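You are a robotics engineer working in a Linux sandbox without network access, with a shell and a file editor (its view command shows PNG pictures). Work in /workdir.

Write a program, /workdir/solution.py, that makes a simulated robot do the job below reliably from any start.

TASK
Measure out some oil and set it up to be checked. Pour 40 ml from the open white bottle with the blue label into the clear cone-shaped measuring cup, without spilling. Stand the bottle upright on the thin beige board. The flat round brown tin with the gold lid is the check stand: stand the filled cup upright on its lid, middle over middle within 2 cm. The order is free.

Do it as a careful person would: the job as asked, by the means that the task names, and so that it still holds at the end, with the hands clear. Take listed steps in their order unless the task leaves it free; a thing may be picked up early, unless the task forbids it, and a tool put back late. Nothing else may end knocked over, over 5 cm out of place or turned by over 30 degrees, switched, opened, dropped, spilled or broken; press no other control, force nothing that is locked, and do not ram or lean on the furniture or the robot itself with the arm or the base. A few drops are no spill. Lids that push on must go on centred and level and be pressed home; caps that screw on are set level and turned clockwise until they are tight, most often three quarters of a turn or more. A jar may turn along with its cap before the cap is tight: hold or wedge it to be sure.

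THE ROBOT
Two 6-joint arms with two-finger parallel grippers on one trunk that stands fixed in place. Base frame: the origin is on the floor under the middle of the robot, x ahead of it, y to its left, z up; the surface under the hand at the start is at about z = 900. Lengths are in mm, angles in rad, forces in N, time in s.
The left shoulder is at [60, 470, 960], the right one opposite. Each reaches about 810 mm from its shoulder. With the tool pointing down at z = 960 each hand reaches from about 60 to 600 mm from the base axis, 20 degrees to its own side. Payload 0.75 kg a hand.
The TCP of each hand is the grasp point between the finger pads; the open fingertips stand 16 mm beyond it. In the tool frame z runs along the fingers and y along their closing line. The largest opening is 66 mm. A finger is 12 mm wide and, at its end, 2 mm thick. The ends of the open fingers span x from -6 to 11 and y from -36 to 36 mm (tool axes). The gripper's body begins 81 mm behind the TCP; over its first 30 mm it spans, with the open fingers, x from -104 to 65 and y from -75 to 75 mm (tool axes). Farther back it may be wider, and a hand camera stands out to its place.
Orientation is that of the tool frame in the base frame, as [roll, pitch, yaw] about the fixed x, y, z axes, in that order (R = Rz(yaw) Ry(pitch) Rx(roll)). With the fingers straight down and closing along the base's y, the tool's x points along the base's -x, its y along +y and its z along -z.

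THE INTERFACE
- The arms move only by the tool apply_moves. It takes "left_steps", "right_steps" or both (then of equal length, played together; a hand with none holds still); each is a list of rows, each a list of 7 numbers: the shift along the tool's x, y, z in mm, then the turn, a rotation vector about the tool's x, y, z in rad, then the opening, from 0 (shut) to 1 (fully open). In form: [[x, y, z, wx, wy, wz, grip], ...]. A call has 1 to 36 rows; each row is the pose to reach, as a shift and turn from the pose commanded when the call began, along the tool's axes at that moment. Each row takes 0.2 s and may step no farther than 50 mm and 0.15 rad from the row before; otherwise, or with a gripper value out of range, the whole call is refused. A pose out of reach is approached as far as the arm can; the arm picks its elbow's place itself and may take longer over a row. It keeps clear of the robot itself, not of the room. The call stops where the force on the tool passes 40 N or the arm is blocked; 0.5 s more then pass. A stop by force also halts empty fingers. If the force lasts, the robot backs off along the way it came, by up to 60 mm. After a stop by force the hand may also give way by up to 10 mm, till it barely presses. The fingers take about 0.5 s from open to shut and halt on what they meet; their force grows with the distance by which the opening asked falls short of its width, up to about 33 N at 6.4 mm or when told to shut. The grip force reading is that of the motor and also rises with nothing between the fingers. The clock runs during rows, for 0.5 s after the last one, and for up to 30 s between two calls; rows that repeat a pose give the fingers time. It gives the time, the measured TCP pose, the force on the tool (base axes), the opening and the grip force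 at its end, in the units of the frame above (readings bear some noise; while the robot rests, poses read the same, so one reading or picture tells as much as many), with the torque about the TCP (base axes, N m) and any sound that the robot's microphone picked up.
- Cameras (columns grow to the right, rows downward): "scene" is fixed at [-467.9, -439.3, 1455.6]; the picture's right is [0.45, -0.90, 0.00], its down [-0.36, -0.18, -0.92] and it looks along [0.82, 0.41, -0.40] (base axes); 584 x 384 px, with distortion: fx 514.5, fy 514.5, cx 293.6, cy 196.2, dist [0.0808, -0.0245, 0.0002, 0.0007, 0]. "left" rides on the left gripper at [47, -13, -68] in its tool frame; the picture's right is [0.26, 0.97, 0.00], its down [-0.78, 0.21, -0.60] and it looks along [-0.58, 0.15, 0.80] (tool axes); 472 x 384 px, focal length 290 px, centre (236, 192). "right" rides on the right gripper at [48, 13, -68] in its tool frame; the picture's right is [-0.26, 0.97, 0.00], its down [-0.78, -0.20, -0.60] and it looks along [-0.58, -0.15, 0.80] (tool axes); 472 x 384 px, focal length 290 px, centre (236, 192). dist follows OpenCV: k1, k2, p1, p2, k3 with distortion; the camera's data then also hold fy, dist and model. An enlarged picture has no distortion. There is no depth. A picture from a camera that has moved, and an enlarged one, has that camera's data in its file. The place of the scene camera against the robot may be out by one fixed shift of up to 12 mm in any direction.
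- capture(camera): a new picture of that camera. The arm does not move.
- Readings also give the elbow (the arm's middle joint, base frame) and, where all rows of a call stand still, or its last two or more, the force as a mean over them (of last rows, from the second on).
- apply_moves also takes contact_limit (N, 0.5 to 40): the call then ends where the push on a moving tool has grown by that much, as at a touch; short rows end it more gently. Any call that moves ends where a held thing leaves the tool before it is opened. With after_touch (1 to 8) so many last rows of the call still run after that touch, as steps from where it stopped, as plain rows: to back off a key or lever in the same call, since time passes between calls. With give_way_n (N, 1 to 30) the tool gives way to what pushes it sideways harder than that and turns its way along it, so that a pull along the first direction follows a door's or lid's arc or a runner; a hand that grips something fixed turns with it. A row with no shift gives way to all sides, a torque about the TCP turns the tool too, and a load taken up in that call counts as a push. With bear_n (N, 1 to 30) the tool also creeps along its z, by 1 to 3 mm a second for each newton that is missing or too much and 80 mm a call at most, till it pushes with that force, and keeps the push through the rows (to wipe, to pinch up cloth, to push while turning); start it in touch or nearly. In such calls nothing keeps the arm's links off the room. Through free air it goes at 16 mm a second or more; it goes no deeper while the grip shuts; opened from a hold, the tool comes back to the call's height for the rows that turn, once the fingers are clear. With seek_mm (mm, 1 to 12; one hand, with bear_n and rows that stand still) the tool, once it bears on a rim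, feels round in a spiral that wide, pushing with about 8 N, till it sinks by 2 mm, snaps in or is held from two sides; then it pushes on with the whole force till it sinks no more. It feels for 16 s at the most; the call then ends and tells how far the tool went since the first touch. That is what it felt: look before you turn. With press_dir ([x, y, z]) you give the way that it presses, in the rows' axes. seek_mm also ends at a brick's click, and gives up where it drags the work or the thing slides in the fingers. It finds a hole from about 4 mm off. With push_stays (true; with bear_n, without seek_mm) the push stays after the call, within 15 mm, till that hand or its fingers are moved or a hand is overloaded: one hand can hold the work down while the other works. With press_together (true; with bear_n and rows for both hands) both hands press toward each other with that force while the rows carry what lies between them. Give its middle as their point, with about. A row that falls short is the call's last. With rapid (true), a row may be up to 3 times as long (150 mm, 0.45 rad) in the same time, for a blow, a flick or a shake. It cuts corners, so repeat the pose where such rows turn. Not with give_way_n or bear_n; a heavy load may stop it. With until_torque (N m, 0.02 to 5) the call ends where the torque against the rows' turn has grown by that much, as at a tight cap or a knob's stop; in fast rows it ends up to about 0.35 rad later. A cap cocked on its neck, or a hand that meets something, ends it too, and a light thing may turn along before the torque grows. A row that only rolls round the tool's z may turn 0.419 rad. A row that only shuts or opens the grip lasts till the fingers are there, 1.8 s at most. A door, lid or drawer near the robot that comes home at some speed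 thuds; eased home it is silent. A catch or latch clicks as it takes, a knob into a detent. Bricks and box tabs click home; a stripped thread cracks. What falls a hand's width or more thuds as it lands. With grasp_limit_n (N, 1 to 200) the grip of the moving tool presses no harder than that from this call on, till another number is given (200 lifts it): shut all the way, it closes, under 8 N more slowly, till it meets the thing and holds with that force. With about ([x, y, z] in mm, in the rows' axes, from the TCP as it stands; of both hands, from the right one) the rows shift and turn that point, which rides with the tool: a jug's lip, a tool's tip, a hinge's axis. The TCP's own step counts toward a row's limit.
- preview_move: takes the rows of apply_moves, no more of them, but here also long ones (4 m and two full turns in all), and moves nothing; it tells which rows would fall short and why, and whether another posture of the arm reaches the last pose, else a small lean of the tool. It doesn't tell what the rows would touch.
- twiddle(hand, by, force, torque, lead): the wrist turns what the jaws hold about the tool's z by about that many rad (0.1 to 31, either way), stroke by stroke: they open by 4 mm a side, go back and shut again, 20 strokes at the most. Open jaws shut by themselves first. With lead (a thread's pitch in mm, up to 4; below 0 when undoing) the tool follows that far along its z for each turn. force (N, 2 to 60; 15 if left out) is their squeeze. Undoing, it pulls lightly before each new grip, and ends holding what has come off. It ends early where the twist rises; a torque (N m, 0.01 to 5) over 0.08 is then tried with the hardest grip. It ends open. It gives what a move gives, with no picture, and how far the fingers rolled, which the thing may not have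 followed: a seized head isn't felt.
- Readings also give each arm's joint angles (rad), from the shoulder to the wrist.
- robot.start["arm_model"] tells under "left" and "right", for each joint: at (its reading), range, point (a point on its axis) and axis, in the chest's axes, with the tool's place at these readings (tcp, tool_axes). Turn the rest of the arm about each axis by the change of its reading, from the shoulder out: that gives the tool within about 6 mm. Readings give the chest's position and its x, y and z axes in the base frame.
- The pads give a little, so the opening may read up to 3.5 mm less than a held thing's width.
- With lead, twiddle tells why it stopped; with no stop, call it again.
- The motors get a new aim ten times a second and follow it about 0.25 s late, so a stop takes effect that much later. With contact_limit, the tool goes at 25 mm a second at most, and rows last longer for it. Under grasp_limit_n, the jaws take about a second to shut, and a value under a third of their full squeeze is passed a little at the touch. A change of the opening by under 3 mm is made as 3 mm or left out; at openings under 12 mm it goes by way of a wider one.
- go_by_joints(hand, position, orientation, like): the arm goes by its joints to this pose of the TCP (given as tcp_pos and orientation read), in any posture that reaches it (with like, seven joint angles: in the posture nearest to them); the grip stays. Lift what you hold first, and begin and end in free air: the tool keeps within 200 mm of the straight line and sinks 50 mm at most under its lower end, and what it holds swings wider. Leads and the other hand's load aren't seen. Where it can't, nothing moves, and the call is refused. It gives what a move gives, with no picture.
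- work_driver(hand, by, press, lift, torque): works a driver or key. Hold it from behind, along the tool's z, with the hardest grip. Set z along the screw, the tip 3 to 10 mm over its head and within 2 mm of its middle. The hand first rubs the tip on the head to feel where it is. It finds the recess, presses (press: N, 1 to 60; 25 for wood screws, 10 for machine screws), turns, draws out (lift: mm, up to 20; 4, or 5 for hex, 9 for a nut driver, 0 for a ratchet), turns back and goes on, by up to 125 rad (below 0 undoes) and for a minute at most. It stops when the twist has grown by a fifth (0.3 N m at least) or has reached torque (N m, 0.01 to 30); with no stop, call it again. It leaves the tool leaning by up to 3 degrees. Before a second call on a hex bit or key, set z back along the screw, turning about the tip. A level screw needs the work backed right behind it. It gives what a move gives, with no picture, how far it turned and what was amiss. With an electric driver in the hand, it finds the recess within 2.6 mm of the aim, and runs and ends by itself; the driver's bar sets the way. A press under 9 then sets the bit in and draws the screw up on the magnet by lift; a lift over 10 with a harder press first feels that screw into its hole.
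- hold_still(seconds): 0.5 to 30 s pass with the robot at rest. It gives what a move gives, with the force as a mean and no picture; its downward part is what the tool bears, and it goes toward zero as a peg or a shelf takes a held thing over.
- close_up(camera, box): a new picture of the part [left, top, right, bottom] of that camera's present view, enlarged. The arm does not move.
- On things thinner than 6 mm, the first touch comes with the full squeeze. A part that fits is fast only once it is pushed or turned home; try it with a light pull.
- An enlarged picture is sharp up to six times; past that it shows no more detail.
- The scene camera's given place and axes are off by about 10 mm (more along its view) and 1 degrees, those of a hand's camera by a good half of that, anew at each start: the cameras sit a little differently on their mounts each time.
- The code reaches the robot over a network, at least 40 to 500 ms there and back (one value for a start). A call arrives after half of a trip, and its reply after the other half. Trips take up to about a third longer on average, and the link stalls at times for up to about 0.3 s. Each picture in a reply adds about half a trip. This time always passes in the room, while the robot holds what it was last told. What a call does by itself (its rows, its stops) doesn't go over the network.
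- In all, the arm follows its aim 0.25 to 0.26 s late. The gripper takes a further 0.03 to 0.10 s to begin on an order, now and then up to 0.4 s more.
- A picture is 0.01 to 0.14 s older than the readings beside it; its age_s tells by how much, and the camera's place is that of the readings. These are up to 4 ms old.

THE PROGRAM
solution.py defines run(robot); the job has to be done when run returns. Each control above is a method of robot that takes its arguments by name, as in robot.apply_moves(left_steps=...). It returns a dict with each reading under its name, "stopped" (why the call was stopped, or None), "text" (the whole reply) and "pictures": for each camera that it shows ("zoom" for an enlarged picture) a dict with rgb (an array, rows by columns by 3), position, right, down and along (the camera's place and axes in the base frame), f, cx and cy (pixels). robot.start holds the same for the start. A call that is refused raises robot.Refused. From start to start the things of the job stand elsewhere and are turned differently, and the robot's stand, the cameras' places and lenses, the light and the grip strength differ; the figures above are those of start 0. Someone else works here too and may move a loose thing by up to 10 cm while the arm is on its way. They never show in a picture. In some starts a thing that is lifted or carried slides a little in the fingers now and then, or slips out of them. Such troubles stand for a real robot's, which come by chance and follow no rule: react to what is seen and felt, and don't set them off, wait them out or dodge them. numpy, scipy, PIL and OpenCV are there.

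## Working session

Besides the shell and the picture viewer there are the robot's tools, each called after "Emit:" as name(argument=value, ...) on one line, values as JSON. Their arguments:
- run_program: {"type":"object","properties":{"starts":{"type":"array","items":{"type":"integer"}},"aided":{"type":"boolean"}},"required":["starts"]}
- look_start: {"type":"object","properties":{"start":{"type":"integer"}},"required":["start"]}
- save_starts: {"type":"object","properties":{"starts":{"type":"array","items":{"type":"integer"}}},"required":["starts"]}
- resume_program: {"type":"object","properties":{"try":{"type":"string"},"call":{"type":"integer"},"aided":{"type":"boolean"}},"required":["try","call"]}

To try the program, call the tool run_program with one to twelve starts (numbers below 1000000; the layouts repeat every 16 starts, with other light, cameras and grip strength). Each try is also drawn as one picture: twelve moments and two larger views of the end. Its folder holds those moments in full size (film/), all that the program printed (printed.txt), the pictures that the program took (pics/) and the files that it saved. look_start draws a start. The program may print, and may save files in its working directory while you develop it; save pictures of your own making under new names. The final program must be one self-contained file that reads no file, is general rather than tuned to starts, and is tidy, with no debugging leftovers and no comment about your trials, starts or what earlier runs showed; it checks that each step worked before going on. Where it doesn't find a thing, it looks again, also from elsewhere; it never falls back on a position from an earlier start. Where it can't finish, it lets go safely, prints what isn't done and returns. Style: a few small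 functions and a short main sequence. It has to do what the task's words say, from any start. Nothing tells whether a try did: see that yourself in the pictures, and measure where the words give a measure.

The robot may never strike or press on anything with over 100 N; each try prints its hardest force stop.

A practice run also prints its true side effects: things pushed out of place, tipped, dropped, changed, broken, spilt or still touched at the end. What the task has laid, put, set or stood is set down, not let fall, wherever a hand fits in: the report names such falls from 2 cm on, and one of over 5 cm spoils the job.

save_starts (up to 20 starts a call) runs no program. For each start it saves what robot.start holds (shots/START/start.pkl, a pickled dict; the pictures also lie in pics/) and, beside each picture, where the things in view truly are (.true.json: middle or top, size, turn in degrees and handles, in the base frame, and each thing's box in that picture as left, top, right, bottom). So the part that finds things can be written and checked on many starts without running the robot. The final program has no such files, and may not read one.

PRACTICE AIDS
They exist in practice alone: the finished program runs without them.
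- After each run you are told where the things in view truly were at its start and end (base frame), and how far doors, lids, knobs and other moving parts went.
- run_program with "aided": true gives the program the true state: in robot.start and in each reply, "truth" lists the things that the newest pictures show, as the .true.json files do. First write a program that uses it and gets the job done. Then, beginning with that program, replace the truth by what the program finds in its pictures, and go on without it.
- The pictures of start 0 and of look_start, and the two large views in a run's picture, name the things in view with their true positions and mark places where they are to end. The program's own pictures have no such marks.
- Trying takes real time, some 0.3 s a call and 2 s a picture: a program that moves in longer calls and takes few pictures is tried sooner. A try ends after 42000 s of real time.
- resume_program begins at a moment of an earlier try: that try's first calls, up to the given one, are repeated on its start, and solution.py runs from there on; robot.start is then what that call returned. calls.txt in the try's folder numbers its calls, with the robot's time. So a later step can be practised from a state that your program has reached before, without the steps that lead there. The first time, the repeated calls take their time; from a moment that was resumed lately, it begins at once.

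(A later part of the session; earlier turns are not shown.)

Emit:
run_program(starts=[3,13,25,26,27,28,30,31,39,34], aided=true)

```text
start 3: the program ran to its end; ended at 10 s after 9 calls; force stops 0; side effects: none; picture: runs/018_start3/film.png
truly, at the start (base frame, mm): oil bottle middle [468.0, -79.0, 979.0], turned 35.0 degrees; measuring cup middle [428.0, 58.0, 938.0], turned 98.0 degrees; batch board middle [304.0, -324.0, 903.0], turned -56.0 degrees; wax tin middle [306.0, 75.0, 914.0], turned 144.0 degrees; lid middle [300.0, -130.0, 908.0], turned -90.0 degrees; second cup bit middle [395.0, 809.0, 1102.0], turned to 0.0 degrees (shut 0.0, open 360.0); second boring head middle [394.0, 809.0, 1290.0], slid to -0.0 (shut 0.0, open 192.0); second depth wheel middle [349.0, 809.0, 1398.0], turned to 180.0 degrees (shut 0.0, open 180.0); hinge arm middle [547.0, -329.0, 940.0], turned to -0.0 degrees (shut 0.0, open 100.0); door panel middle [644.0, 328.0, 963.0], turned -90.0 degrees; door panel middle [644.0, 331.0, 945.0], turned -91.0 degrees; door panel middle [645.0, 337.0, 927.0], turned -89.0 degrees
truly, at the end (base frame, mm): oil bottle middle [468.0, -79.0, 979.0], turned 35.0 degrees; measuring cup middle [428.0, 58.0, 938.0], turned 98.0 degrees; batch board middle [304.0, -324.0, 903.0], turned -56.0 degrees; wax tin middle [306.0, 75.0, 914.0], turned 144.0 degrees; lid middle [300.0, -130.0, 908.0], turned -90.0 degrees; door panel middle [644.0, 328.0, 963.0], turned -90.0 degrees; door panel middle [644.0, 331.0, 945.0], turned -91.0 degrees; door panel middle [645.0, 337.0, 927.0], turned -89.0 degrees; door panel middle [645.0, 340.0, 909.0], turned -90.0 degrees; hinge arm middle [547.0, -329.0, 940.0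], turned to -0.0 degrees (shut 0.0, open 100.0); bored door panel middle [640.0, -65.0, 909.0], turned -89.0 degrees
truly, parts that move: second cup bit turns from 0 (shut) to 360 (open) degrees: 0 at the start, 0 to 0 on the way, 0 at the end; second boring head slides from 0 (shut) to 192 (open) mm: -0 at the start, -0 to -0 on the way, -0 at the end; second depth wheel turns from 0 (shut) to 180 (open) degrees: 180 at the start, 180 to 180 on the way, 180 at the end; hinge arm turns from 0 (shut) to 100 (open) degrees: -0 at the start, -0 to -0 on the way, -0 at the end

start 13: the program ran to its end; ended at 11 s after 11 calls; force stops 0; side effects: none; picture: runs/018_start13/film.png
truly, at the start (base frame, mm): oil bottle middle [301.0, -227.0, 979.0], turned -46.0 degrees; measuring cup middle [299.0, -51.0, 938.0], turned -35.0 degrees; batch board middle [374.0, -354.0, 903.0], turned 168.0 degrees; wax tin middle [355.0, 156.0, 914.0], turned 56.0 degrees; lid middle [300.0, -130.0, 908.0], turned -90.0 degrees; hinge arm middle [547.0, -329.0, 940.0], turned to -0.0 degrees (shut 0.0, open 100.0); hinge arm middle [547.0, -411.0, 940.0], turned to -0.0 degrees (shut 0.0, open 100.0); cup hinge middle [565.0, -328.0, 910.0], turned -88.0 degrees; door panel middle [644.0, 328.0, 963.0], turned -90.0 degrees; hinge arm middle [625.0, -329.0, 940.0], turned to -0.0 degrees (shut 0.0, open 100.0); cup hinge middle [565.0, -412.0, 910.0], turned -93.0 degrees; door panel middle [644.0, 331.0, 945.0], turned -91.0 degrees; door panel middle [645.0, 337.0, 927.0], turned -89.0 degrees
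truly, at the end (base frame, mm): oil bottle middle [301.0, -227.0, 979.0], turned -46.0 degrees; measuring cup middle [299.0, -51.0, 938.0], turned -35.0 degrees; batch board middle [374.0, -354.0, 903.0], turned 168.0 degrees; wax tin middle [355.0, 156.0, 914.0], turned 56.0 degrees; lid middle [300.0, -130.0, 908.0], turned -90.0 degrees; hinge arm middle [547.0, -329.0, 940.0], turned to -0.0 degrees (shut 0.0, open 100.0); hinge arm middle [547.0, -411.0, 940.0], turned to -0.0 degrees (shut 0.0, open 100.0); cup hinge middle [565.0, -328.0, 910.0], turned -88.0 degrees; hinge arm middle [625.0, -329.0, 940.0], turned to -0.0 degrees (shut 0.0, open 100.0); cup hinge middle [565.0, -412.0, 910.0], turned -93.0 degrees
truly, parts that move: hinge arm turns from 0 (shut) to 100 (open) degrees: -0 at the start, -0 to -0 on the way, -0 at the end; hinge arm turns from 0 (shut) to 100 (open) degrees: -0 at the start, -0 to -0 on the way, -0 at the end; hinge arm turns from 0 (shut) to 100 (open) degrees: -0 at the start, -0 to -0 on the way, -0 at the end

start 25: the program ran to its end; ended at 10 s after 11 calls; force stops 0; side effects: none; picture: runs/018_start25/film.png
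truly, at the start (base frame, mm): oil bottle middle [470.0, -131.0, 979.0], turned -100.0 degrees; measuring cup middle [404.0, 16.0, 938.0], turned 45.0 degrees; batch board middle [448.0, -392.0, 903.0], turned 124.0 degrees; wax tin middle [444.0, 168.0, 914.0], turned 31.0 degrees; lid middle [350.0, -130.0, 908.0], turned -90.0 degrees; second boring head middle [444.0, 809.0, 1290.0], slid to -0.0 (shut 0.0, open 192.0); hinge arm middle [597.0, -329.0, 940.0], turned to -0.0 degrees (shut 0.0, open 100.0); hinge arm middle [597.0, -411.0, 940.0], turned to -0.0 degrees (shut 0.0, open 100.0); cup hinge middle [615.0, -328.0, 910.0], turned -88.0 degrees
truly, at the end (base frame, mm): oil bottle middle [470.0, -131.0, 979.0], turned -100.0 degrees; measuring cup middle [404.0, 16.0, 938.0], turned 45.0 degrees; batch board middle [448.0, -392.0, 903.0], turned 124.0 degrees; wax tin middle [444.0, 168.0, 914.0], turned 31.0 degrees; lid middle [350.0, -130.0, 908.0], turned -90.0 degrees; hinge arm middle [597.0, -329.0, 940.0], turned to -0.0 degrees (shut 0.0, open 100.0); hinge arm middle [597.0, -411.0, 940.0], turned to -0.0 degrees (shut 0.0, open 100.0); cup hinge middle [615.0, -328.0, 910.0], turned -88.0 degrees
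truly, parts that move: second boring head slides from 0 (shut) to 192 (open) mm: -0 at the start, -0 to -0 on the way, -0 at the end; hinge arm turns from 0 (shut) to 100 (open) degrees: -0 at the start, -0 to -0 on the way, -0 at the end; hinge arm turns from 0 (shut) to 100 (open) degrees: -0 at the start, -0 to -0 on the way, -0 at the end

start 26: the program ran to its end; ended at 11 s after 9 calls; force stops 0; side effects: none; picture: runs/018_start26/film.png
truly, at the start (base frame, mm): oil bottle middle [516.0, -141.0, 979.0], turned -49.0 degrees; measuring cup middle [451.0, -30.0, 938.0], turned 138.0 degrees; batch board middle [439.0, -374.0, 903.0], turned -167.0 degrees; wax tin middle [405.0, 119.0, 914.0], turned 173.0 degrees; lid middle [350.0, -130.0, 908.0], turned -90.0 degrees; second cup bit middle [445.0, 809.0, 1102.0], turned to 0.0 degrees (shut 0.0, open 360.0); second boring head middle [444.0, 809.0, 1290.0], slid to -0.0 (shut 0.0, open 192.0); second depth wheel middle [399.0, 809.0, 1398.0], turned to 180.0 degrees (shut 0.0, open 180.0); hinge arm middle [597.0, -329.0, 940.0], turned to -0.0 degrees (shut 0.0, open 100.0); hinge arm middle [597.0, -411.0, 940.0], turned to -0.0 degrees (shut 0.0, open 100.0)
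truly, at the end (base frame, mm): oil bottle middle [516.0, -141.0, 979.0], turned -49.0 degrees; measuring cup middle [451.0, -30.0, 938.0], turned 138.0 degrees; batch board middle [439.0, -374.0, 903.0], turned -167.0 degrees; wax tin middle [405.0, 119.0, 914.0], turned 173.0 degrees; lid middle [350.0, -130.0, 908.0], turned -90.0 degrees; bored door panel middle [690.0, -65.0, 909.0], turned -89.0 degrees; hinge arm middle [597.0, -329.0, 940.0], turned to -0.0 degrees (shut 0.0, open 100.0); door panel middle [694.0, 328.0, 963.0], turned -90.0 degrees; door panel middle [694.0, 331.0, 945.0], turned -91.0 degrees; hinge arm middle [597.0, -411.0, 940.0], turned to -0.0 degrees (shut 0.0, open 100.0)
truly, parts that move: second cup bit turns from 0 (shut) to 360 (open) degrees: 0 at the start, 0 to 0 on the way, 0 at the end; second boring head slides from 0 (shut) to 192 (open) mm: -0 at the start, -0 to -0 on the way, -0 at the end; second depth wheel turns from 0 (shut) to 180 (open) degrees: 180 at the start, 180 to 180 on the way, 180 at the end; hinge arm turns from 0 (shut) to 100 (open) degrees: -0 at the start, -0 to -0 on the way, -0 at the end; hinge arm turns from 0 (shut) to 100 (open) degrees: -0 at the start, -0 to -0 on the way, -0 at the end

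start 27: the program ran to its end; ended at 7 s after 9 calls; force stops 0; side effects: none; picture: runs/018_start27/film.png
truly, at the start (base frame, mm): oil bottle middle [455.0, 6.0, 979.0], turned -14.0 degrees; measuring cup middle [520.0, 96.0, 938.0], turned 14.0 degrees; batch board middle [370.0, -225.0, 903.0], turned -5.0 degrees; wax tin middle [368.0, 137.0, 914.0], turned 31.0 degrees; drill head middle [444.0, -650.0, 1306.0], slid to -0.0 (shut 0.0, open 192.0); lid middle [350.0, 20.0, 908.0], turned -90.0 degrees; hinge arm middle [597.0, -261.0, 940.0], turned to -0.0 degrees (shut 0.0, open 100.0)
truly, at the end (base frame, mm): oil bottle middle [455.0, 6.0, 979.0], turned -14.0 degrees; measuring cup middle [520.0, 96.0, 938.0], turned 14.0 degrees; batch board middle [370.0, -225.0, 903.0], turned -5.0 degrees; wax tin middle [368.0, 137.0, 914.0], turned 31.0 degrees; lid middle [350.0, 20.0, 908.0], turned -90.0 degrees; drill head middle [444.0, -650.0, 1306.0], slid to -0.0 (shut 0.0, open 192.0); bored door panel middle [690.0, 85.0, 909.0], turned -89.0 degrees; hinge arm middle [597.0, -261.0, 940.0], turned to -0.0 degrees (shut 0.0, open 100.0); door panel middle [694.0, 478.0, 963.0], turned -90.0 degrees; door panel middle [694.0, 481.0, 945.0], turned -91.0 degrees
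truly, parts that move: drill head slides from 0 (shut) to 192 (open) mm: -0 at the start, -0 to -0 on the way, -0 at the end; hinge arm turns from 0 (shut) to 100 (open) degrees: -0 at the start, -0 to -0 on the way, -0 at the end

start 28: the program ran to its end; ended at 8 s after 9 calls; force stops 0; side effects: none; picture: runs/018_start28/film.png
truly, at the start (base frame, mm): oil bottle middle [408.0, -151.0, 979.0], turned 15.0 degrees; measuring cup middle [438.0, 68.0, 938.0], turned -122.0 degrees; batch board middle [409.0, -374.0, 903.0], turned -116.0 degrees; wax tin middle [316.0, 42.0, 914.0], turned 91.0 degrees; lid middle [300.0, -130.0, 908.0], turned -90.0 degrees; second boring head middle [394.0, 809.0, 1290.0], slid to -0.0 (shut 0.0, open 192.0); hinge arm middle [547.0, -329.0, 940.0], turned to -0.0 degrees (shut 0.0, open 100.0); second depth wheel middle [349.0, 809.0, 1398.0], turned to 180.0 degrees (shut 0.0, open 180.0); cup hinge middle [565.0, -328.0, 910.0], turned -88.0 degrees; hinge arm middle [547.0, -411.0, 940.0], turned to -0.0 degrees (shut 0.0, open 100.0); door panel middle [644.0, 328.0, 963.0], turned -90.0 degrees; hinge arm middle [625.0, -329.0, 940.0], turned to -0.0 degrees (shut 0.0, open 100.0); door panel middle [644.0, 331.0, 945.0], turned -91.0 degrees; cup hinge middle [565.0, -412.0, 910.0], turned -93.0 degrees; door panel middle [645.0, 337.0, 927.0], turned -89.0 degrees
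truly, at the end (base frame, mm): oil bottle middle [408.0, -151.0, 979.0], turned 15.0 degrees; measuring cup middle [438.0, 68.0, 938.0], turned -122.0 degrees; batch board middle [409.0, -374.0, 903.0], turned -116.0 degrees; wax tin middle [316.0, 42.0, 914.0], turned 91.0 degrees; lid middle [300.0, -130.0, 908.0], turned -90.0 degrees; door panel middle [644.0, 328.0, 963.0], turned -90.0 degrees; door panel middle [644.0, 331.0, 945.0], turned -91.0 degrees; hinge arm middle [547.0, -329.0, 940.0], turned to -0.0 degrees (shut 0.0, open 100.0); door panel middle [645.0, 337.0, 927.0], turned -89.0 degrees; door panel middle [645.0, 340.0, 909.0], turned -90.0 degrees; cup hinge middle [565.0, -328.0, 910.0], turned -88.0 degrees; hinge arm middle [547.0, -411.0, 940.0], turned to -0.0 degrees (shut 0.0, open 100.0); hinge arm middle [625.0, -329.0, 940.0], turned to -0.0 degrees (shut 0.0, open 100.0); cup hinge middle [565.0, -412.0, 910.0], turned -93.0 degrees; bored door panel middle [640.0, -65.0, 909.0], turned -89.0 degrees
truly, parts that move: second boring head slides from 0 (shut) to 192 (open) mm: -0 at the start, -0 to -0 on the way, -0 at the end; hinge arm turns from 0 (shut) to 100 (open) degrees: -0 at the start, -0 to -0 on the way, -0 at the end; second depth wheel turns from 0 (shut) to 180 (open) degrees: 180 at the start, 180 to 180 on the way, 180 at the end; hinge arm turns from 0 (shut) to 100 (open) degrees: -0 at the start, -0 to -0 on the way, -0 at the end; hinge arm turns from 0 (shut) to 100 (open) degrees: -0 at the start, -0 to -0 on the way, -0 at the end

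start 30: the program ran to its end; ended at 9 s after 11 calls; force stops 0; side effects: none; picture: runs/018_start30/film.png
truly, at the start (base frame, mm): oil bottle middle [467.0, -180.0, 979.0], turned 122.0 degrees; measuring cup middle [448.0, -17.0, 938.0], turned 164.0 degrees; batch board middle [438.0, -296.0, 903.0], turned -179.0 degrees; wax tin middle [336.0, 191.0, 914.0], turned -123.0 degrees; lid middle [300.0, -30.0, 908.0], turned -90.0 degrees; hinge arm middle [547.0, -229.0, 940.0], turned to -0.0 degrees (shut 0.0, open 100.0); hinge arm middle [547.0, -311.0, 940.0], turned to -0.0 degrees (shut 0.0, open 100.0); cup hinge middle [565.0, -228.0, 910.0], turned -88.0 degrees; door panel middle [644.0, 428.0, 963.0], turned -90.0 degrees; cup hinge middle [565.0, -312.0, 910.0], turned -93.0 degrees; door panel middle [644.0, 431.0, 945.0], turned -91.0 degrees; hinge arm middle [625.0, -229.0, 940.0], turned to -0.0 degrees (shut 0.0, open 100.0); door panel middle [645.0, 437.0, 927.0], turned -89.0 degrees; hinge arm middle [625.0, -312.0, 940.0], turned to -0.0 degrees (shut 0.0, open 100.0); door panel middle [645.0, 440.0, 909.0], turned -90.0 degrees
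truly, at the end (base frame, mm): oil bottle middle [467.0, -180.0, 979.0], turned 122.0 degrees; measuring cup middle [448.0, -17.0, 938.0], turned 164.0 degrees; batch board middle [438.0, -296.0, 903.0], turned -179.0 degrees; wax tin middle [336.0, 191.0, 914.0], turned -123.0 degrees; lid middle [300.0, -30.0, 908.0], turned -90.0 degrees; bored door panel middle [640.0, 35.0, 909.0], turned -89.0 degrees; hinge arm middle [547.0, -229.0, 940.0], turned to -0.0 degrees (shut 0.0, open 100.0); hinge arm middle [547.0, -311.0, 940.0], turned to -0.0 degrees (shut 0.0, open 100.0); cup hinge middle [565.0, -228.0, 910.0], turned -88.0 degrees; cup hinge middle [565.0, -312.0, 910.0], turned -93.0 degrees; hinge arm middle [625.0, -229.0, 940.0], turned to -0.0 degrees (shut 0.0, open 100.0); hinge arm middle [625.0, -312.0, 940.0], turned to -0.0 degrees (shut 0.0, open 100.0)
truly, parts that move: hinge arm turns from 0 (shut) to 100 (open) degrees: -0 at the start, -0 to -0 on the way, -0 at the end; hinge arm turns from 0 (shut) to 100 (open) degrees: -0 at the start, -0 to -0 on the way, -0 at the end; hinge arm turns from 0 (shut) to 100 (open) degrees: -0 at the start, -0 to -0 on the way, -0 at the end; hinge arm turns from 0 (shut) to 100 (open) degrees: -0 at the start, -0 to -0 on the way, -0 at the end

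start 31: the program ran to its end; ended at 9 s after 11 calls; force stops 0; side effects: none; picture: runs/018_start31/film.png
truly, at the start (base frame, mm): oil bottle middle [437.0, -101.0, 979.0], turned 148.0 degrees; measuring cup middle [429.0, 28.0, 938.0], turned -165.0 degrees; batch board middle [331.0, -383.0, 903.0], turned -113.0 degrees; wax tin middle [440.0, 239.0, 914.0], turned -141.0 degrees; lid middle [300.0, -80.0, 908.0], turned -90.0 degrees; hinge arm middle [547.0, -279.0, 940.0], turned to -0.0 degrees (shut 0.0, open 100.0); cup hinge middle [565.0, -278.0, 910.0], turned -88.0 degrees; hinge arm middle [547.0, -361.0, 940.0], turned to -0.0 degrees (shut 0.0, open 100.0)
truly, at the end (base frame, mm): oil bottle middle [437.0, -101.0, 979.0], turned 148.0 degrees; measuring cup middle [429.0, 28.0, 938.0], turned -165.0 degrees; batch board middle [331.0, -383.0, 903.0], turned -113.0 degrees; wax tin middle [440.0, 239.0, 914.0], turned -141.0 degrees; lid middle [300.0, -80.0, 908.0], turned -90.0 degrees; hinge arm middle [547.0, -279.0, 940.0], turned to -0.0 degrees (shut 0.0, open 100.0); door panel middle [644.0, 378.0, 963.0], turned -90.0 degrees; bored door panel middle [640.0, -15.0, 909.0], turned -89.0 degrees; door panel middle [644.0, 381.0, 945.0], turned -91.0 degrees; cup hinge middle [565.0, -278.0, 910.0], turned -88.0 degrees; door panel middle [645.0, 387.0, 927.0], turned -89.0 degrees; hinge arm middle [547.0, -361.0, 940.0], turned to -0.0 degrees (shut 0.0, open 100.0); door panel middle [645.0, 390.0, 909.0], turned -90.0 degrees
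truly, parts that move: hinge arm turns from 0 (shut) to 100 (open) degrees: -0 at the start, -0 to -0 on the way, -0 at the end; hinge arm turns from 0 (shut) to 100 (open) degrees: -0 at the start, -0 to -0 on the way, -0 at the end

start 39: the program ran to its end; ended at 12 s after 11 calls; force stops 0; side effects: none; picture: runs/018_start39/film.png
truly, at the start (base frame, mm): oil bottle middle [400.0, -190.0, 979.0], turned -90.0 degrees; measuring cup middle [425.0, -99.0, 938.0], turned 46.0 degrees; batch board middle [367.0, -330.0, 903.0], turned 59.0 degrees; wax tin middle [369.0, 212.0, 914.0], turned 40.0 degrees; lid middle [300.0, -130.0, 908.0], turned -90.0 degrees; hinge arm middle [547.0, -329.0, 940.0], turned to -0.0 degrees (shut 0.0, open 100.0); hinge arm middle [547.0, -411.0, 940.0], turned to -0.0 degrees (shut 0.0, open 100.0); cup hinge middle [565.0, -328.0, 910.0], turned -88.0 degrees; door panel middle [644.0, 328.0, 963.0], turned -90.0 degrees; hinge arm middle [625.0, -329.0, 940.0], turned to -0.0 degrees (shut 0.0, open 100.0); door panel middle [644.0, 331.0, 945.0], turned -91.0 degrees; cup hinge middle [565.0, -412.0, 910.0], turned -93.0 degrees; door panel middle [645.0, 337.0, 927.0], turned -89.0 degrees
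truly, at the end (base frame, mm): oil bottle middle [400.0, -190.0, 979.0], turned -90.0 degrees; measuring cup middle [425.0, -99.0, 938.0], turned 46.0 degrees; batch board middle [367.0, -330.0, 903.0], turned 59.0 degrees; wax tin middle [369.0, 212.0, 914.0], turned 40.0 degrees; lid middle [300.0, -130.0, 908.0], turned -90.0 degrees; hinge arm middle [547.0, -329.0, 940.0], turned to -0.0 degrees (shut 0.0, open 100.0); bored door panel middle [640.0, -65.0, 909.0], turned -89.0 degrees; hinge arm middle [547.0, -411.0, 940.0], turned to -0.0 degrees (shut 0.0, open 100.0); cup hinge middle [565.0, -328.0, 910.0], turned -88.0 degrees; hinge arm middle [625.0, -329.0, 940.0], turned to -0.0 degrees (shut 0.0, open 100.0); cup hinge middle [565.0, -412.0, 910.0], turned -93.0 degrees; door panel middle [644.0, 328.0, 963.0], turned -90.0 degrees
truly, parts that move: hinge arm turns from 0 (shut) to 100 (open) degrees: -0 at the start, -0 to -0 on the way, -0 at the end; hinge arm turns from 0 (shut) to 100 (open) degrees: -0 at the start, -0 to -0 on the way, -0 at the end; hinge arm turns from 0 (shut) to 100 (open) degrees: -0 at the start, -0 to -0 on the way, -0 at the end

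start 34: the program ran to its end; ended at 11 s after 11 calls; force stops 0; side effects: none; picture: runs/018_start34/film.png
truly, at the start (base frame, mm): oil bottle middle [389.0, -113.0, 979.0], turned -142.0 degrees; measuring cup middle [296.0, 20.0, 938.0], turned -25.0 degrees; batch board middle [404.0, -356.0, 903.0], turned 101.0 degrees; wax tin middle [417.0, 285.0, 914.0], turned 27.0 degrees; lid middle [300.0, -80.0, 908.0], turned -90.0 degrees; hinge arm middle [547.0, -279.0, 940.0], turned to -0.0 degrees (shut 0.0, open 100.0); hinge arm middle [547.0, -361.0, 940.0], turned to -0.0 degrees (shut 0.0, open 100.0); cup hinge middle [565.0, -278.0, 910.0], turned -88.0 degrees; hinge arm middle [625.0, -279.0, 940.0], turned to -0.0 degrees (shut 0.0, open 100.0); cup hinge middle [565.0, -362.0, 910.0], turned -93.0 degrees; hinge arm middle [625.0, -362.0, 940.0], turned to -0.0 degrees (shut 0.0, open 100.0)
truly, at the end (base frame, mm): oil bottle middle [389.0, -113.0, 979.0], turned -142.0 degrees; measuring cup middle [296.0, 20.0, 938.0], turned -25.0 degrees; batch board middle [404.0, -356.0, 903.0], turned 101.0 degrees; wax tin middle [417.0, 285.0, 914.0], turned 27.0 degrees; lid middle [300.0, -80.0, 908.0], turned -90.0 degrees; hinge arm middle [547.0, -279.0, 940.0], turned to -0.0 degrees (shut 0.0, open 100.0); hinge arm middle [547.0, -361.0, 940.0], turned to -0.0 degrees (shut 0.0, open 100.0); cup hinge middle [565.0, -278.0, 910.0], turned -88.0 degrees; hinge arm middle [625.0, -279.0, 940.0], turned to -0.0 degrees (shut 0.0, open 100.0); cup hinge middle [565.0, -362.0, 910.0], turned -93.0 degrees; hinge arm middle [625.0, -362.0, 940.0], turned to -0.0 degrees (shut 0.0, open 100.0)
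truly, parts that move: hinge arm turns from 0 (shut) to 100 (open) degrees: -0 at the start, -0 to -0 on the way, -0 at the end; hinge arm turns from 0 (shut) to 100 (open) degrees: -0 at the start, -0 to -0 on the way, -0 at the end; hinge arm turns from 0 (shut) to 100 (open) degrees: -0 at the start, -0 to -0 on the way, -0 at the end; hinge arm turns from 0 (shut) to 100 (open) degrees: -0 at the start, -0 to -0 on the way, -0 at the end
```

```bash
cd /workdir; ls; ls dev dev/parts runs; wc dev/parts/*
```

```text
dev
pics
runs
shots
solution.py
start0
dev:
base.py
build.sh
cupdet.py
cupfit.py
cupx.pkl
det.sh
e1.py
e10.py
e2.py
e3.py
e4.py
e5.py
e6.py
e7.py
e8.py
e9.py
fingerfit.py
fingerfit2.py
grid.py
low.py
m0.png
m1.png
m2.png
m3.png
montage.py
mounts.pkl
moves.py
ov.py
parts
show.py
sol.py
sol_016.py
spy.py
t.py
t1.py
t2.py
tools.py
v.png
v2.png

dev/parts:
10_vision.py
20_things.py
30_cup.py
40_hand.py
50_job.py

runs:
002_start7
003_start0
004_start7
005_start7
006_start7
007_start7
010_start16
010_start17
010_start18
010_start19
010_start20
010_start21
010_start22
010_start24
011_start0
012_start0
013_start13
014_start0
015_start0
016_start0
017_start1
017_start13
017_start2
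017_start3
018_start13
018_start25
018_start26
018_start27
018_start28
018_start3
018_start30
018_start31
018_start34
018_start39
  154   751  6276 dev/parts/10_vision.py
   87   529  3954 dev/parts/20_things.py
  108   730  5640 dev/parts/30_cup.py
  154   929  7830 dev/parts/40_hand.py
  263  1194  9882 dev/parts/50_job.py
  766  4133 33582 total
```

```bash
cd /workdir/dev; cat parts/00*.py 2>/dev/null; cat parts/10_vision.py parts/20_things.py parts/30_cup.py
```

```text
"""Pour 40 ml of oil into the measuring cup, stand the bottle on the board and the cup on the tin.

The right hand handles the bottle. The left hand's camera watches the pour; then that hand carries the cup.
Things are found by matching their known shapes in the hands' pictures. Lengths are in mm, angles in rad.
"""
from collections import namedtuple

import cv2
import numpy as np
from scipy.ndimage import maximum_filter
from scipy.optimize import least_squares
from scipy.spatial.transform import Rotation

BENCH = 900.0
UP = np.array([0.0, 0.0, 1.0])
FLAT = np.array([1.0, 1.0, 0.0])

Pose = namedtuple("Pose", "foot axes")


class Trouble(Exception):
    """A step did not work out."""


# ---------------------------------------------------------------- geometry

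def turn(vector):
    return Rotation.from_rotvec(vector).as_matrix()


def length(v):
    return np.linalg.norm(v, axis=-1)


def unit(v):
    return v / length(v)[..., None]


def heading(v):
    return np.arctan2(v[..., 1], v[..., 0])


def tilt(pose):
    return np.arccos(np.clip(pose.axes[2, 2], -1, 1))


def polar(radius, angle, z=0.0):
    return np.stack(np.broadcast_arrays(radius * np.cos(angle), radius * np.sin(angle), z), axis=-1)


def line(a, b, n):
    return np.linspace(a, b, n + 1, axis=-2)


def arc(radius, z, first, last, n=16):
    return polar(radius, np.linspace(first, last, n + 1, axis=-1), z)


def grid(*axes):
    return np.stack(np.meshgrid(*axes, indexing="ij"), axis=-1).reshape(-1, len(axes)).astype(float)


def steps(reach, step):
    return np.arange(-reach, reach + step / 2, step)


def facing(eye, radius):
    """The angles between which the eye sees an upright cylinder's wall."""
    half = np.arccos(np.minimum(radius / length(eye[..., :2]), 1))
    return heading(eye) - half, heading(eye) + half


# ---------------------------------------------------------------- pictures

class View:
    """A picture with its camera. What the fingers hide reads as NaN."""

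    def __init__(self, picture, eye, axes, hidden=(), balance=1.0):
        self.eye, self.axes, self.f = eye, axes, picture["f"]
        self.centre = np.array([picture["cx"], picture["cy"]])
        self.rgb = rgb = cv2.GaussianBlur(np.float32(picture["rgb"] * balance), (0, 0), 0.7)
        mask = np.zeros(rgb.shape[:2], np.uint8)
        for polygon in hidden:
            cv2.fillPoly(mask, [np.int32(self.project(polygon))], 1)
        self.shown = cv2.dilate(mask, np.ones((5, 5), np.uint8)) == 0
        self.light = np.log(rgb.mean(axis=2) + 10)
        self.warm = (rgb[..., 0] - rgb[..., 2]) / cv2.GaussianBlur(rgb.sum(axis=2) + 30, (0, 0), 8)
        self.yellow = np.log((rgb[..., 1] + 25) / (rgb[..., 2] + 25))

    def project(self, points):
        q = (points - self.eye) @ self.axes.T
        return self.centre + self.f * q[..., :2] / np.maximum(q[..., 2:], 1.0)

    def scale(self, point):
        """Pixels to the mm at this point."""
        return self.f / max((point - self.eye) @ self.axes[2], 30.0)

    def sample(self, channel, pixels):
        image = np.where(self.shown, channel, np.nan).astype(np.float32)
        rows = np.float32(pixels - 0.5).reshape(-1, *pixels.shape[-2:])
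        values = [cv2.remap(image, part, None, cv2.INTER_LINEAR, borderValue=np.nan)
                  for part in np.array_split(rows, 1 + len(rows) // 30000)]
        return np.concatenate(values).reshape(pixels.shape[:-1])

    def excess(self, channel, points):
        """The mean of the channel over the first half of the points, less that over the second half."""
        on, off = np.split(self.sample(channel, self.project(points)), 2, axis=-1)
        return np.nan_to_num(on - off).mean(axis=-1)

    def trace(self, curves):
        """Middles of the curves' segments in the picture, and their normals (to the left of the way)."""
        ends = [self.project(curve) for curve in curves]
        middle = np.concatenate([e[..., 1:, :] + e[..., :-1, :] for e in ends], axis=-2) / 2
        way = unit(np.concatenate([np.diff(e, axis=-2) for e in ends], axis=-2) + 1e-9)
        return middle, way[..., ::-1] * [1, -1]

    def contrast(self, channels, curves, gap, strong):
        """From -1 to 1: how clearly each curve's channel is higher on its left, gap pixels to each side."""
        rises = []
        for channel, curve in zip(channels, curves):
            middle, normal = self.trace([curve])
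            rises.append(self.sample(channel, middle + gap * normal) - self.sample(channel, middle - gap * normal))
        return np.clip(np.nan_to_num(np.concatenate(rises, axis=-1)) / strong, -1, 1).mean(axis=-1)

    def edges(self, channel, curve, reach):
        """The steepest rise across each segment of the curve, within reach: where it is, and how high."""
        middle, normal = self.trace([curve])
        offsets = steps(np.ceil(reach) + 1.5, 0.5)
        profile = self.sample(channel, middle[:, None] + normal[:, None] * offsets[:, None])
        rise = np.nan_to_num(profile[:, 6:] - profile[:, :-6])
        offsets, top = offsets[3:-3], rise.max(axis=1)
        near = np.abs(offsets - offsets[rise.argmax(axis=1), None]) <= 1.5
        crest = np.maximum(rise - 0.5 * top[:, None], 0) * near + 1e-9
        return middle + normal * (crest @ offsets / crest.sum(axis=1))[:, None], top


def fit_edges(view, channels, outline, spread, strong, reach, close=1.5):
    """Bend the curves outline(x) onto edges that have their channel's higher value on the left.

    x starts at zero and is held there by spread. Returns x and the share of the outline that lies on an edge."""
    x = np.zeros(len(spread))
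    for span in np.maximum(reach * np.array([1, 0.6, 0.3, 0.1]), 2):
        found = [view.edges(channel, curve, span) for channel, curve in zip(channels, outline(x))]
        edge, rise = map(np.concatenate, zip(*found))
        weight, normal = np.clip(rise / strong, 0, 1), view.trace(outline(x))[1]

        def misses(x):
            return ((view.trace(outline(x))[0] - edge) * normal).sum(axis=1)

        def residuals(x):
            return np.r_[weight * np.arcsinh(2 * misses(x)), x / spread]

        x = least_squares(residuals, x, x_scale=spread, max_nfev=10).x
    return x, np.mean((weight > 0.5) & (np.abs(misses(x)) < close))


# ---------------------------------------------------------------- things with a coloured outline
# An outline is given in the thing's own frame, for an eye at a given place, with the warmer colour on its left.

Shape = namedtuple("Shape", "name outline channels middle size step strong turns", defaults=[1])

MOUTH, RING = 154.0, 137.0
TIN_TOP, BOARD_TOP, CUP_TOP = 28.0, 6.0, 75.0
OIL_FLOOR, OIL_MARK = 0.6, 17.7


def drum(eye, radii, low, high, n, over_top):
    """An upright cone, anticlockwise; its upper edge is the far one (over_top) or the near one."""
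    first, last = facing(eye, radii[0])
    foot, top = arc(radii[0], low, first, last), arc(radii[1], high, last, first + 2 * np.pi * over_top)
    return [foot, line(foot[..., -1, :], top[..., 0, :], n), top, line(top[..., -1, :], foot[..., 0, :], n)]


def label_outline(eye):
    return [curve[..., ::-1, :] for curve in drum(eye, (30.0, 30.0), 27.0, 90.5, 12, over_top=False)]


def neck_outline(eye):
    """The yellow ring under the neck, and the dark opening."""
    front = heading(eye)
    return [arc(16.05, RING, front, front + 2 * np.pi, 32), arc(11.6, MOUTH, front + 2 * np.pi, front, 32)]


def tin_outline(eye):
    return drum(eye, (50.0, 50.0), 0.0, TIN_TOP, 7, over_top=True)


def board_outline(eye):
    corners = np.array([[70, -45, 0], [70, 45, 0], [-70, 45, 0], [-70, -45, 0]])
    sides = [(line(a, b, 12), (a + b) / 2) for a, b in zip(corners, np.roll(corners, -1, axis=0))]
    return [side + BOARD_TOP * UP * ((eye - middle) @ middle < 0)[..., None, None] for side, middle in sides]


def oil_radius(z):
    return 25.9 + 0.072 * z


def oil_outline(eye, level=OIL_MARK):
    return drum(eye, (oil_radius(OIL_FLOOR), oil_radius(level)), OIL_FLOOR, level, 4, over_top=True)


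BOTTLE = Shape("bottle", label_outline, ["warm"] * 4, middle=65, size=170, step=6, strong=0.15)
NECK = Shape("neck", neck_outline, ["yellow", "light"], middle=MOUTH, size=100, step=2, strong=0.2)
TIN = Shape("tin", tin_outline, ["warm"] * 4, middle=20, size=190, step=6, strong=0.12)
BOARD = Shape("board", board_outline, ["warm"] * 4, middle=0, size=230, step=7, strong=0.06, turns=18)
OIL = Shape("cup", oil_outline, ["yellow"] * 4, middle=15, size=130, step=4, strong=0.2)


def along(pose, height):
    return pose.foot + height * pose.axes[:, 2]


def drawn(view, outline, pose, *more):
    """The outline in the base frame; pose.foot may hold many places."""
    eye = (view.eye - pose.foot) @ pose.axes
    return [pose.foot[..., None, :] + curve @ pose.axes.T for curve in outline(eye, *more)]


def nudged(pose, x, middle):
    """The pose shifted by x[:3] and turned by x[3:6] about the thing's middle."""
    axes = turn(x[3:6]) @ pose.axes
    return Pose(pose.foot + x[:3] + middle * (pose.axes[:, 2] - axes[:, 2]), axes)


def match(view, shape, poses, lean=0.03):
    """The best of these poses, fitted to the picture's edges, and the share of its outline that is seen."""
    channels = [getattr(view, name) for name in shape.channels]
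    scale = view.scale(along(poses[0], shape.middle).mean(axis=0))
    gap = 0.8 * shape.step * scale
    scores = np.array([view.contrast(channels, drawn(view, shape.outline, pose), gap, shape.strong) for pose in poses])
    which, where = np.unravel_index(scores.argmax(), scores.shape)
    pose = Pose(poses[which].foot[where], poses[which].axes)
    x, share = fit_edges(view, channels, lambda x: drawn(view, shape.outline, nudged(pose, x, shape.middle)),
                         np.array([15, 15, 15, lean, lean, 0.1]), shape.strong, 1.5 * gap, max(1.5, 0.9 * scale))
    return nudged(pose, x, shape.middle), share


def match_standing(view, shape, near, reach):
    """The same for a thing that stands upright within reach of a point."""
    feet = near + grid(steps(reach, shape.step), steps(reach, shape.step), [0])
    return match(view, shape, [Pose(feet, turn(UP * np.pi * k / shape.turns)) for k in range(shape.turns)])


# ---------------------------------------------------------------- the clear cup and its oil

CUP = Shape("cup", None, None, middle=38, size=150, step=None, strong=None)
TICKS = np.array([11.8, 21.9, 31.6, 40.6, 49.3, 57.6, 65.6])  # heights of 25, 50 ... 175 ml


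def cup_radius(z):
    return 27.7 + 0.0707 * z


def cup_marks():
    """Points on the ticks and then between them; the same for the three number tags."""
    angles, heights = np.r_[grid([-0.61, -0.44, -0.26], TICKS), grid([-0.09], TICKS[1::2])].T
    ticks = [polar(cup_radius(heights + above), angles, heights + above) for above in (0, 4.4)]
    along, heights, side = grid([3, 6, 9, 12], TICKS[1::2], [-1, 1]).T
    tags = [np.c_[cup_radius(heights) + 0.4, along, heights + side * away] for away in (0.8, 7)]
    return np.vstack(ticks), np.vstack(tags)


def cup_sides(eye):
    """Points on the dark bands along the cup's outline, and then to either side of them."""
    z = np.linspace(6, 72, 12)
    return np.concatenate([polar(cup_radius(z) + out, angle[..., None], z)
                           for out in (-1.2, -1.2, 4.5, -9) for angle in facing(eye, 30)], axis=-2)


def cup_cues(view, scale):
    """Maps of thin dark lines, of print and of wider dark bands, each from 0 to 1."""
    def cue(image, kind, size, strong):
        disk = cv2.getStructuringElement(cv2.MORPH_ELLIPSE, (int(size) // 2 * 2 + 1,) * 2)
        return np.minimum(cv2.morphologyEx(image, kind, disk) / strong, 1)

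    return (cue(view.light, cv2.MORPH_BLACKHAT, max(2.6 * scale, 5), 0.2),
            cue(view.light, cv2.MORPH_GRADIENT, max(2 * scale, 3), 0.5),
            cue(cv2.GaussianBlur(view.light, (0, 0), 0.6 * scale), cv2.MORPH_BLACKHAT, 8 * scale, 0.08))


def climb(score, starts, spread):
    """Improve each start by ever smaller trial steps. Returns the best one and its score."""
    draw = np.random.default_rng(0).normal
    for shrink in 0.75 ** np.arange(10):
        trials = starts[:, None] + shrink * np.r_[[0 * spread[0]], draw(size=(120, len(spread))) @ spread]
        scores = score(trials.reshape(-1, len(spread))).reshape(len(starts), -1)
        starts = trials[np.arange(len(starts)), scores.argmax(axis=1)]
    return starts[scores.max(axis=1).argmax()], scores.max()


def match_cup(view, near, reach, yaws=np.radians(np.arange(0, 360, 10))):
    """The pose that best explains ticks, tags and sides within reach of a point, and how well it does (about 1 if clearly)."""
    middle = CUP.middle * UP
    ray = near + middle - view.eye
    across = polar(1, heading(ray) + np.pi / 2)
    lines, lettering, bands = cup_cues(view, view.scale(near + middle))
    ticks, tags = cup_marks()

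    def marks(at, axes):
        return (view.excess(lines, at[:, None] + (ticks - middle) @ axes)
                + view.excess(lettering, at[:, None] + (tags - middle) @ axes))

    def sides(at, axes):
        return view.excess(bands, at[:, None] + (cup_sides(view.eye - at) - middle) @ axes)

    def score(x):
        lean = turn(x[:, 3:] * FLAT).swapaxes(1, 2)
        doubt = ((x[:, 2] - near[2] - CUP.middle) / 15) ** 2 + (length(x[:, 3:5]) / 0.04) ** 2
        return marks(x[:, :3], turn(-x[:, 3:] * UP) @ lean) + sides(x[:, :3], lean) - 0.02 * doubt

    far, wide = steps(reach, 1.4), steps(reach, 2.5)
    spots = near + middle + grid(far, wide, [0]) @ turn(-heading(ray) * UP)
    scores = np.array([marks(spots, turn(-yaw * UP)) for yaw in yaws]) + sides(spots, np.eye(3))
    cube = scores.reshape(len(yaws), len(far), len(wide))
    peaks = np.flatnonzero(cube == maximum_filter(cube, 5))
    which, where = np.divmod(peaks[np.argsort(-scores.flat[peaks])[:24]], len(spots))
    spread = np.diag([0, 0, 0, 0.015, 0.015, 0.07])
    spread[:3, :3] = 0.035 * ray, 1.5 * across, np.cross(unit(ray), across)
    x, best = climb(score, np.c_[spots[where], np.outer(yaws[which], UP)], spread)
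    axes = turn(x[3:] * FLAT) @ turn(x[3:] * UP)
    return Pose(x[:3] - axes @ middle, axes), best / 2


def read_oil(view, cup):
    """The oil's volume in ml, and the cup's pose as the oil shows it."""
    first, last = facing(view.eye - cup.foot, 26)
    bench = view.project(cup.foot + arc(38, 0, first, last))
    white = np.array([np.nanmedian(view.sample(view.rgb[..., k], bench)) for k in range(3)])
    red, green, blue = np.moveaxis(view.rgb * white.mean() / white, 2, 0)
    warm = (red - blue) / (red + green + blue + 30)
    amber = (red - green) / (np.abs(red - blue) + 15) * np.clip(warm / 0.08, 0, 1)
    if np.nanmedian(view.sample(warm, view.project(cup.foot + arc(16, OIL_FLOOR, first, last)))) < 0.06:
        return 0.0, cup

    def outline(eye, level):
        first, last = facing(eye, 26)
        return [*oil_outline(eye, level), arc(oil_radius(level), level, last - 0.3, first + 0.3, 28)]

    gap, levels = 1.2 * view.scale(cup.foot), np.arange(OIL_FLOOR - 3, 34, 0.5)
    rises = steps(6, 0.5)
    rise = rises[view.contrast([warm], drawn(view, oil_outline, Pose(cup.foot + np.outer(rises, UP), cup.axes)),
                               gap, 0.3).argmax()]
    cup = Pose(cup.foot + rise * UP, cup.axes)
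    fronts = np.array([drawn(view, outline, cup, level)[4] for level in levels])
    level = max(levels[view.contrast([amber], [fronts], gap, 0.3).argmax()], OIL_FLOOR + 0.5)
    x, share = fit_edges(view, [warm] * 4 + [amber],
                         lambda x: drawn(view, outline, nudged(cup, x, OIL.middle), level + x[6]),
                         np.array([6, 6, 4, 0.03, 0.03, 0.01, 2]), 0.08, 2.5 * gap)
    return float(np.interp(level + x[6], np.r_[OIL_FLOOR, TICKS], 25 * np.arange(8))), nudged(cup, x, OIL.middle)
```

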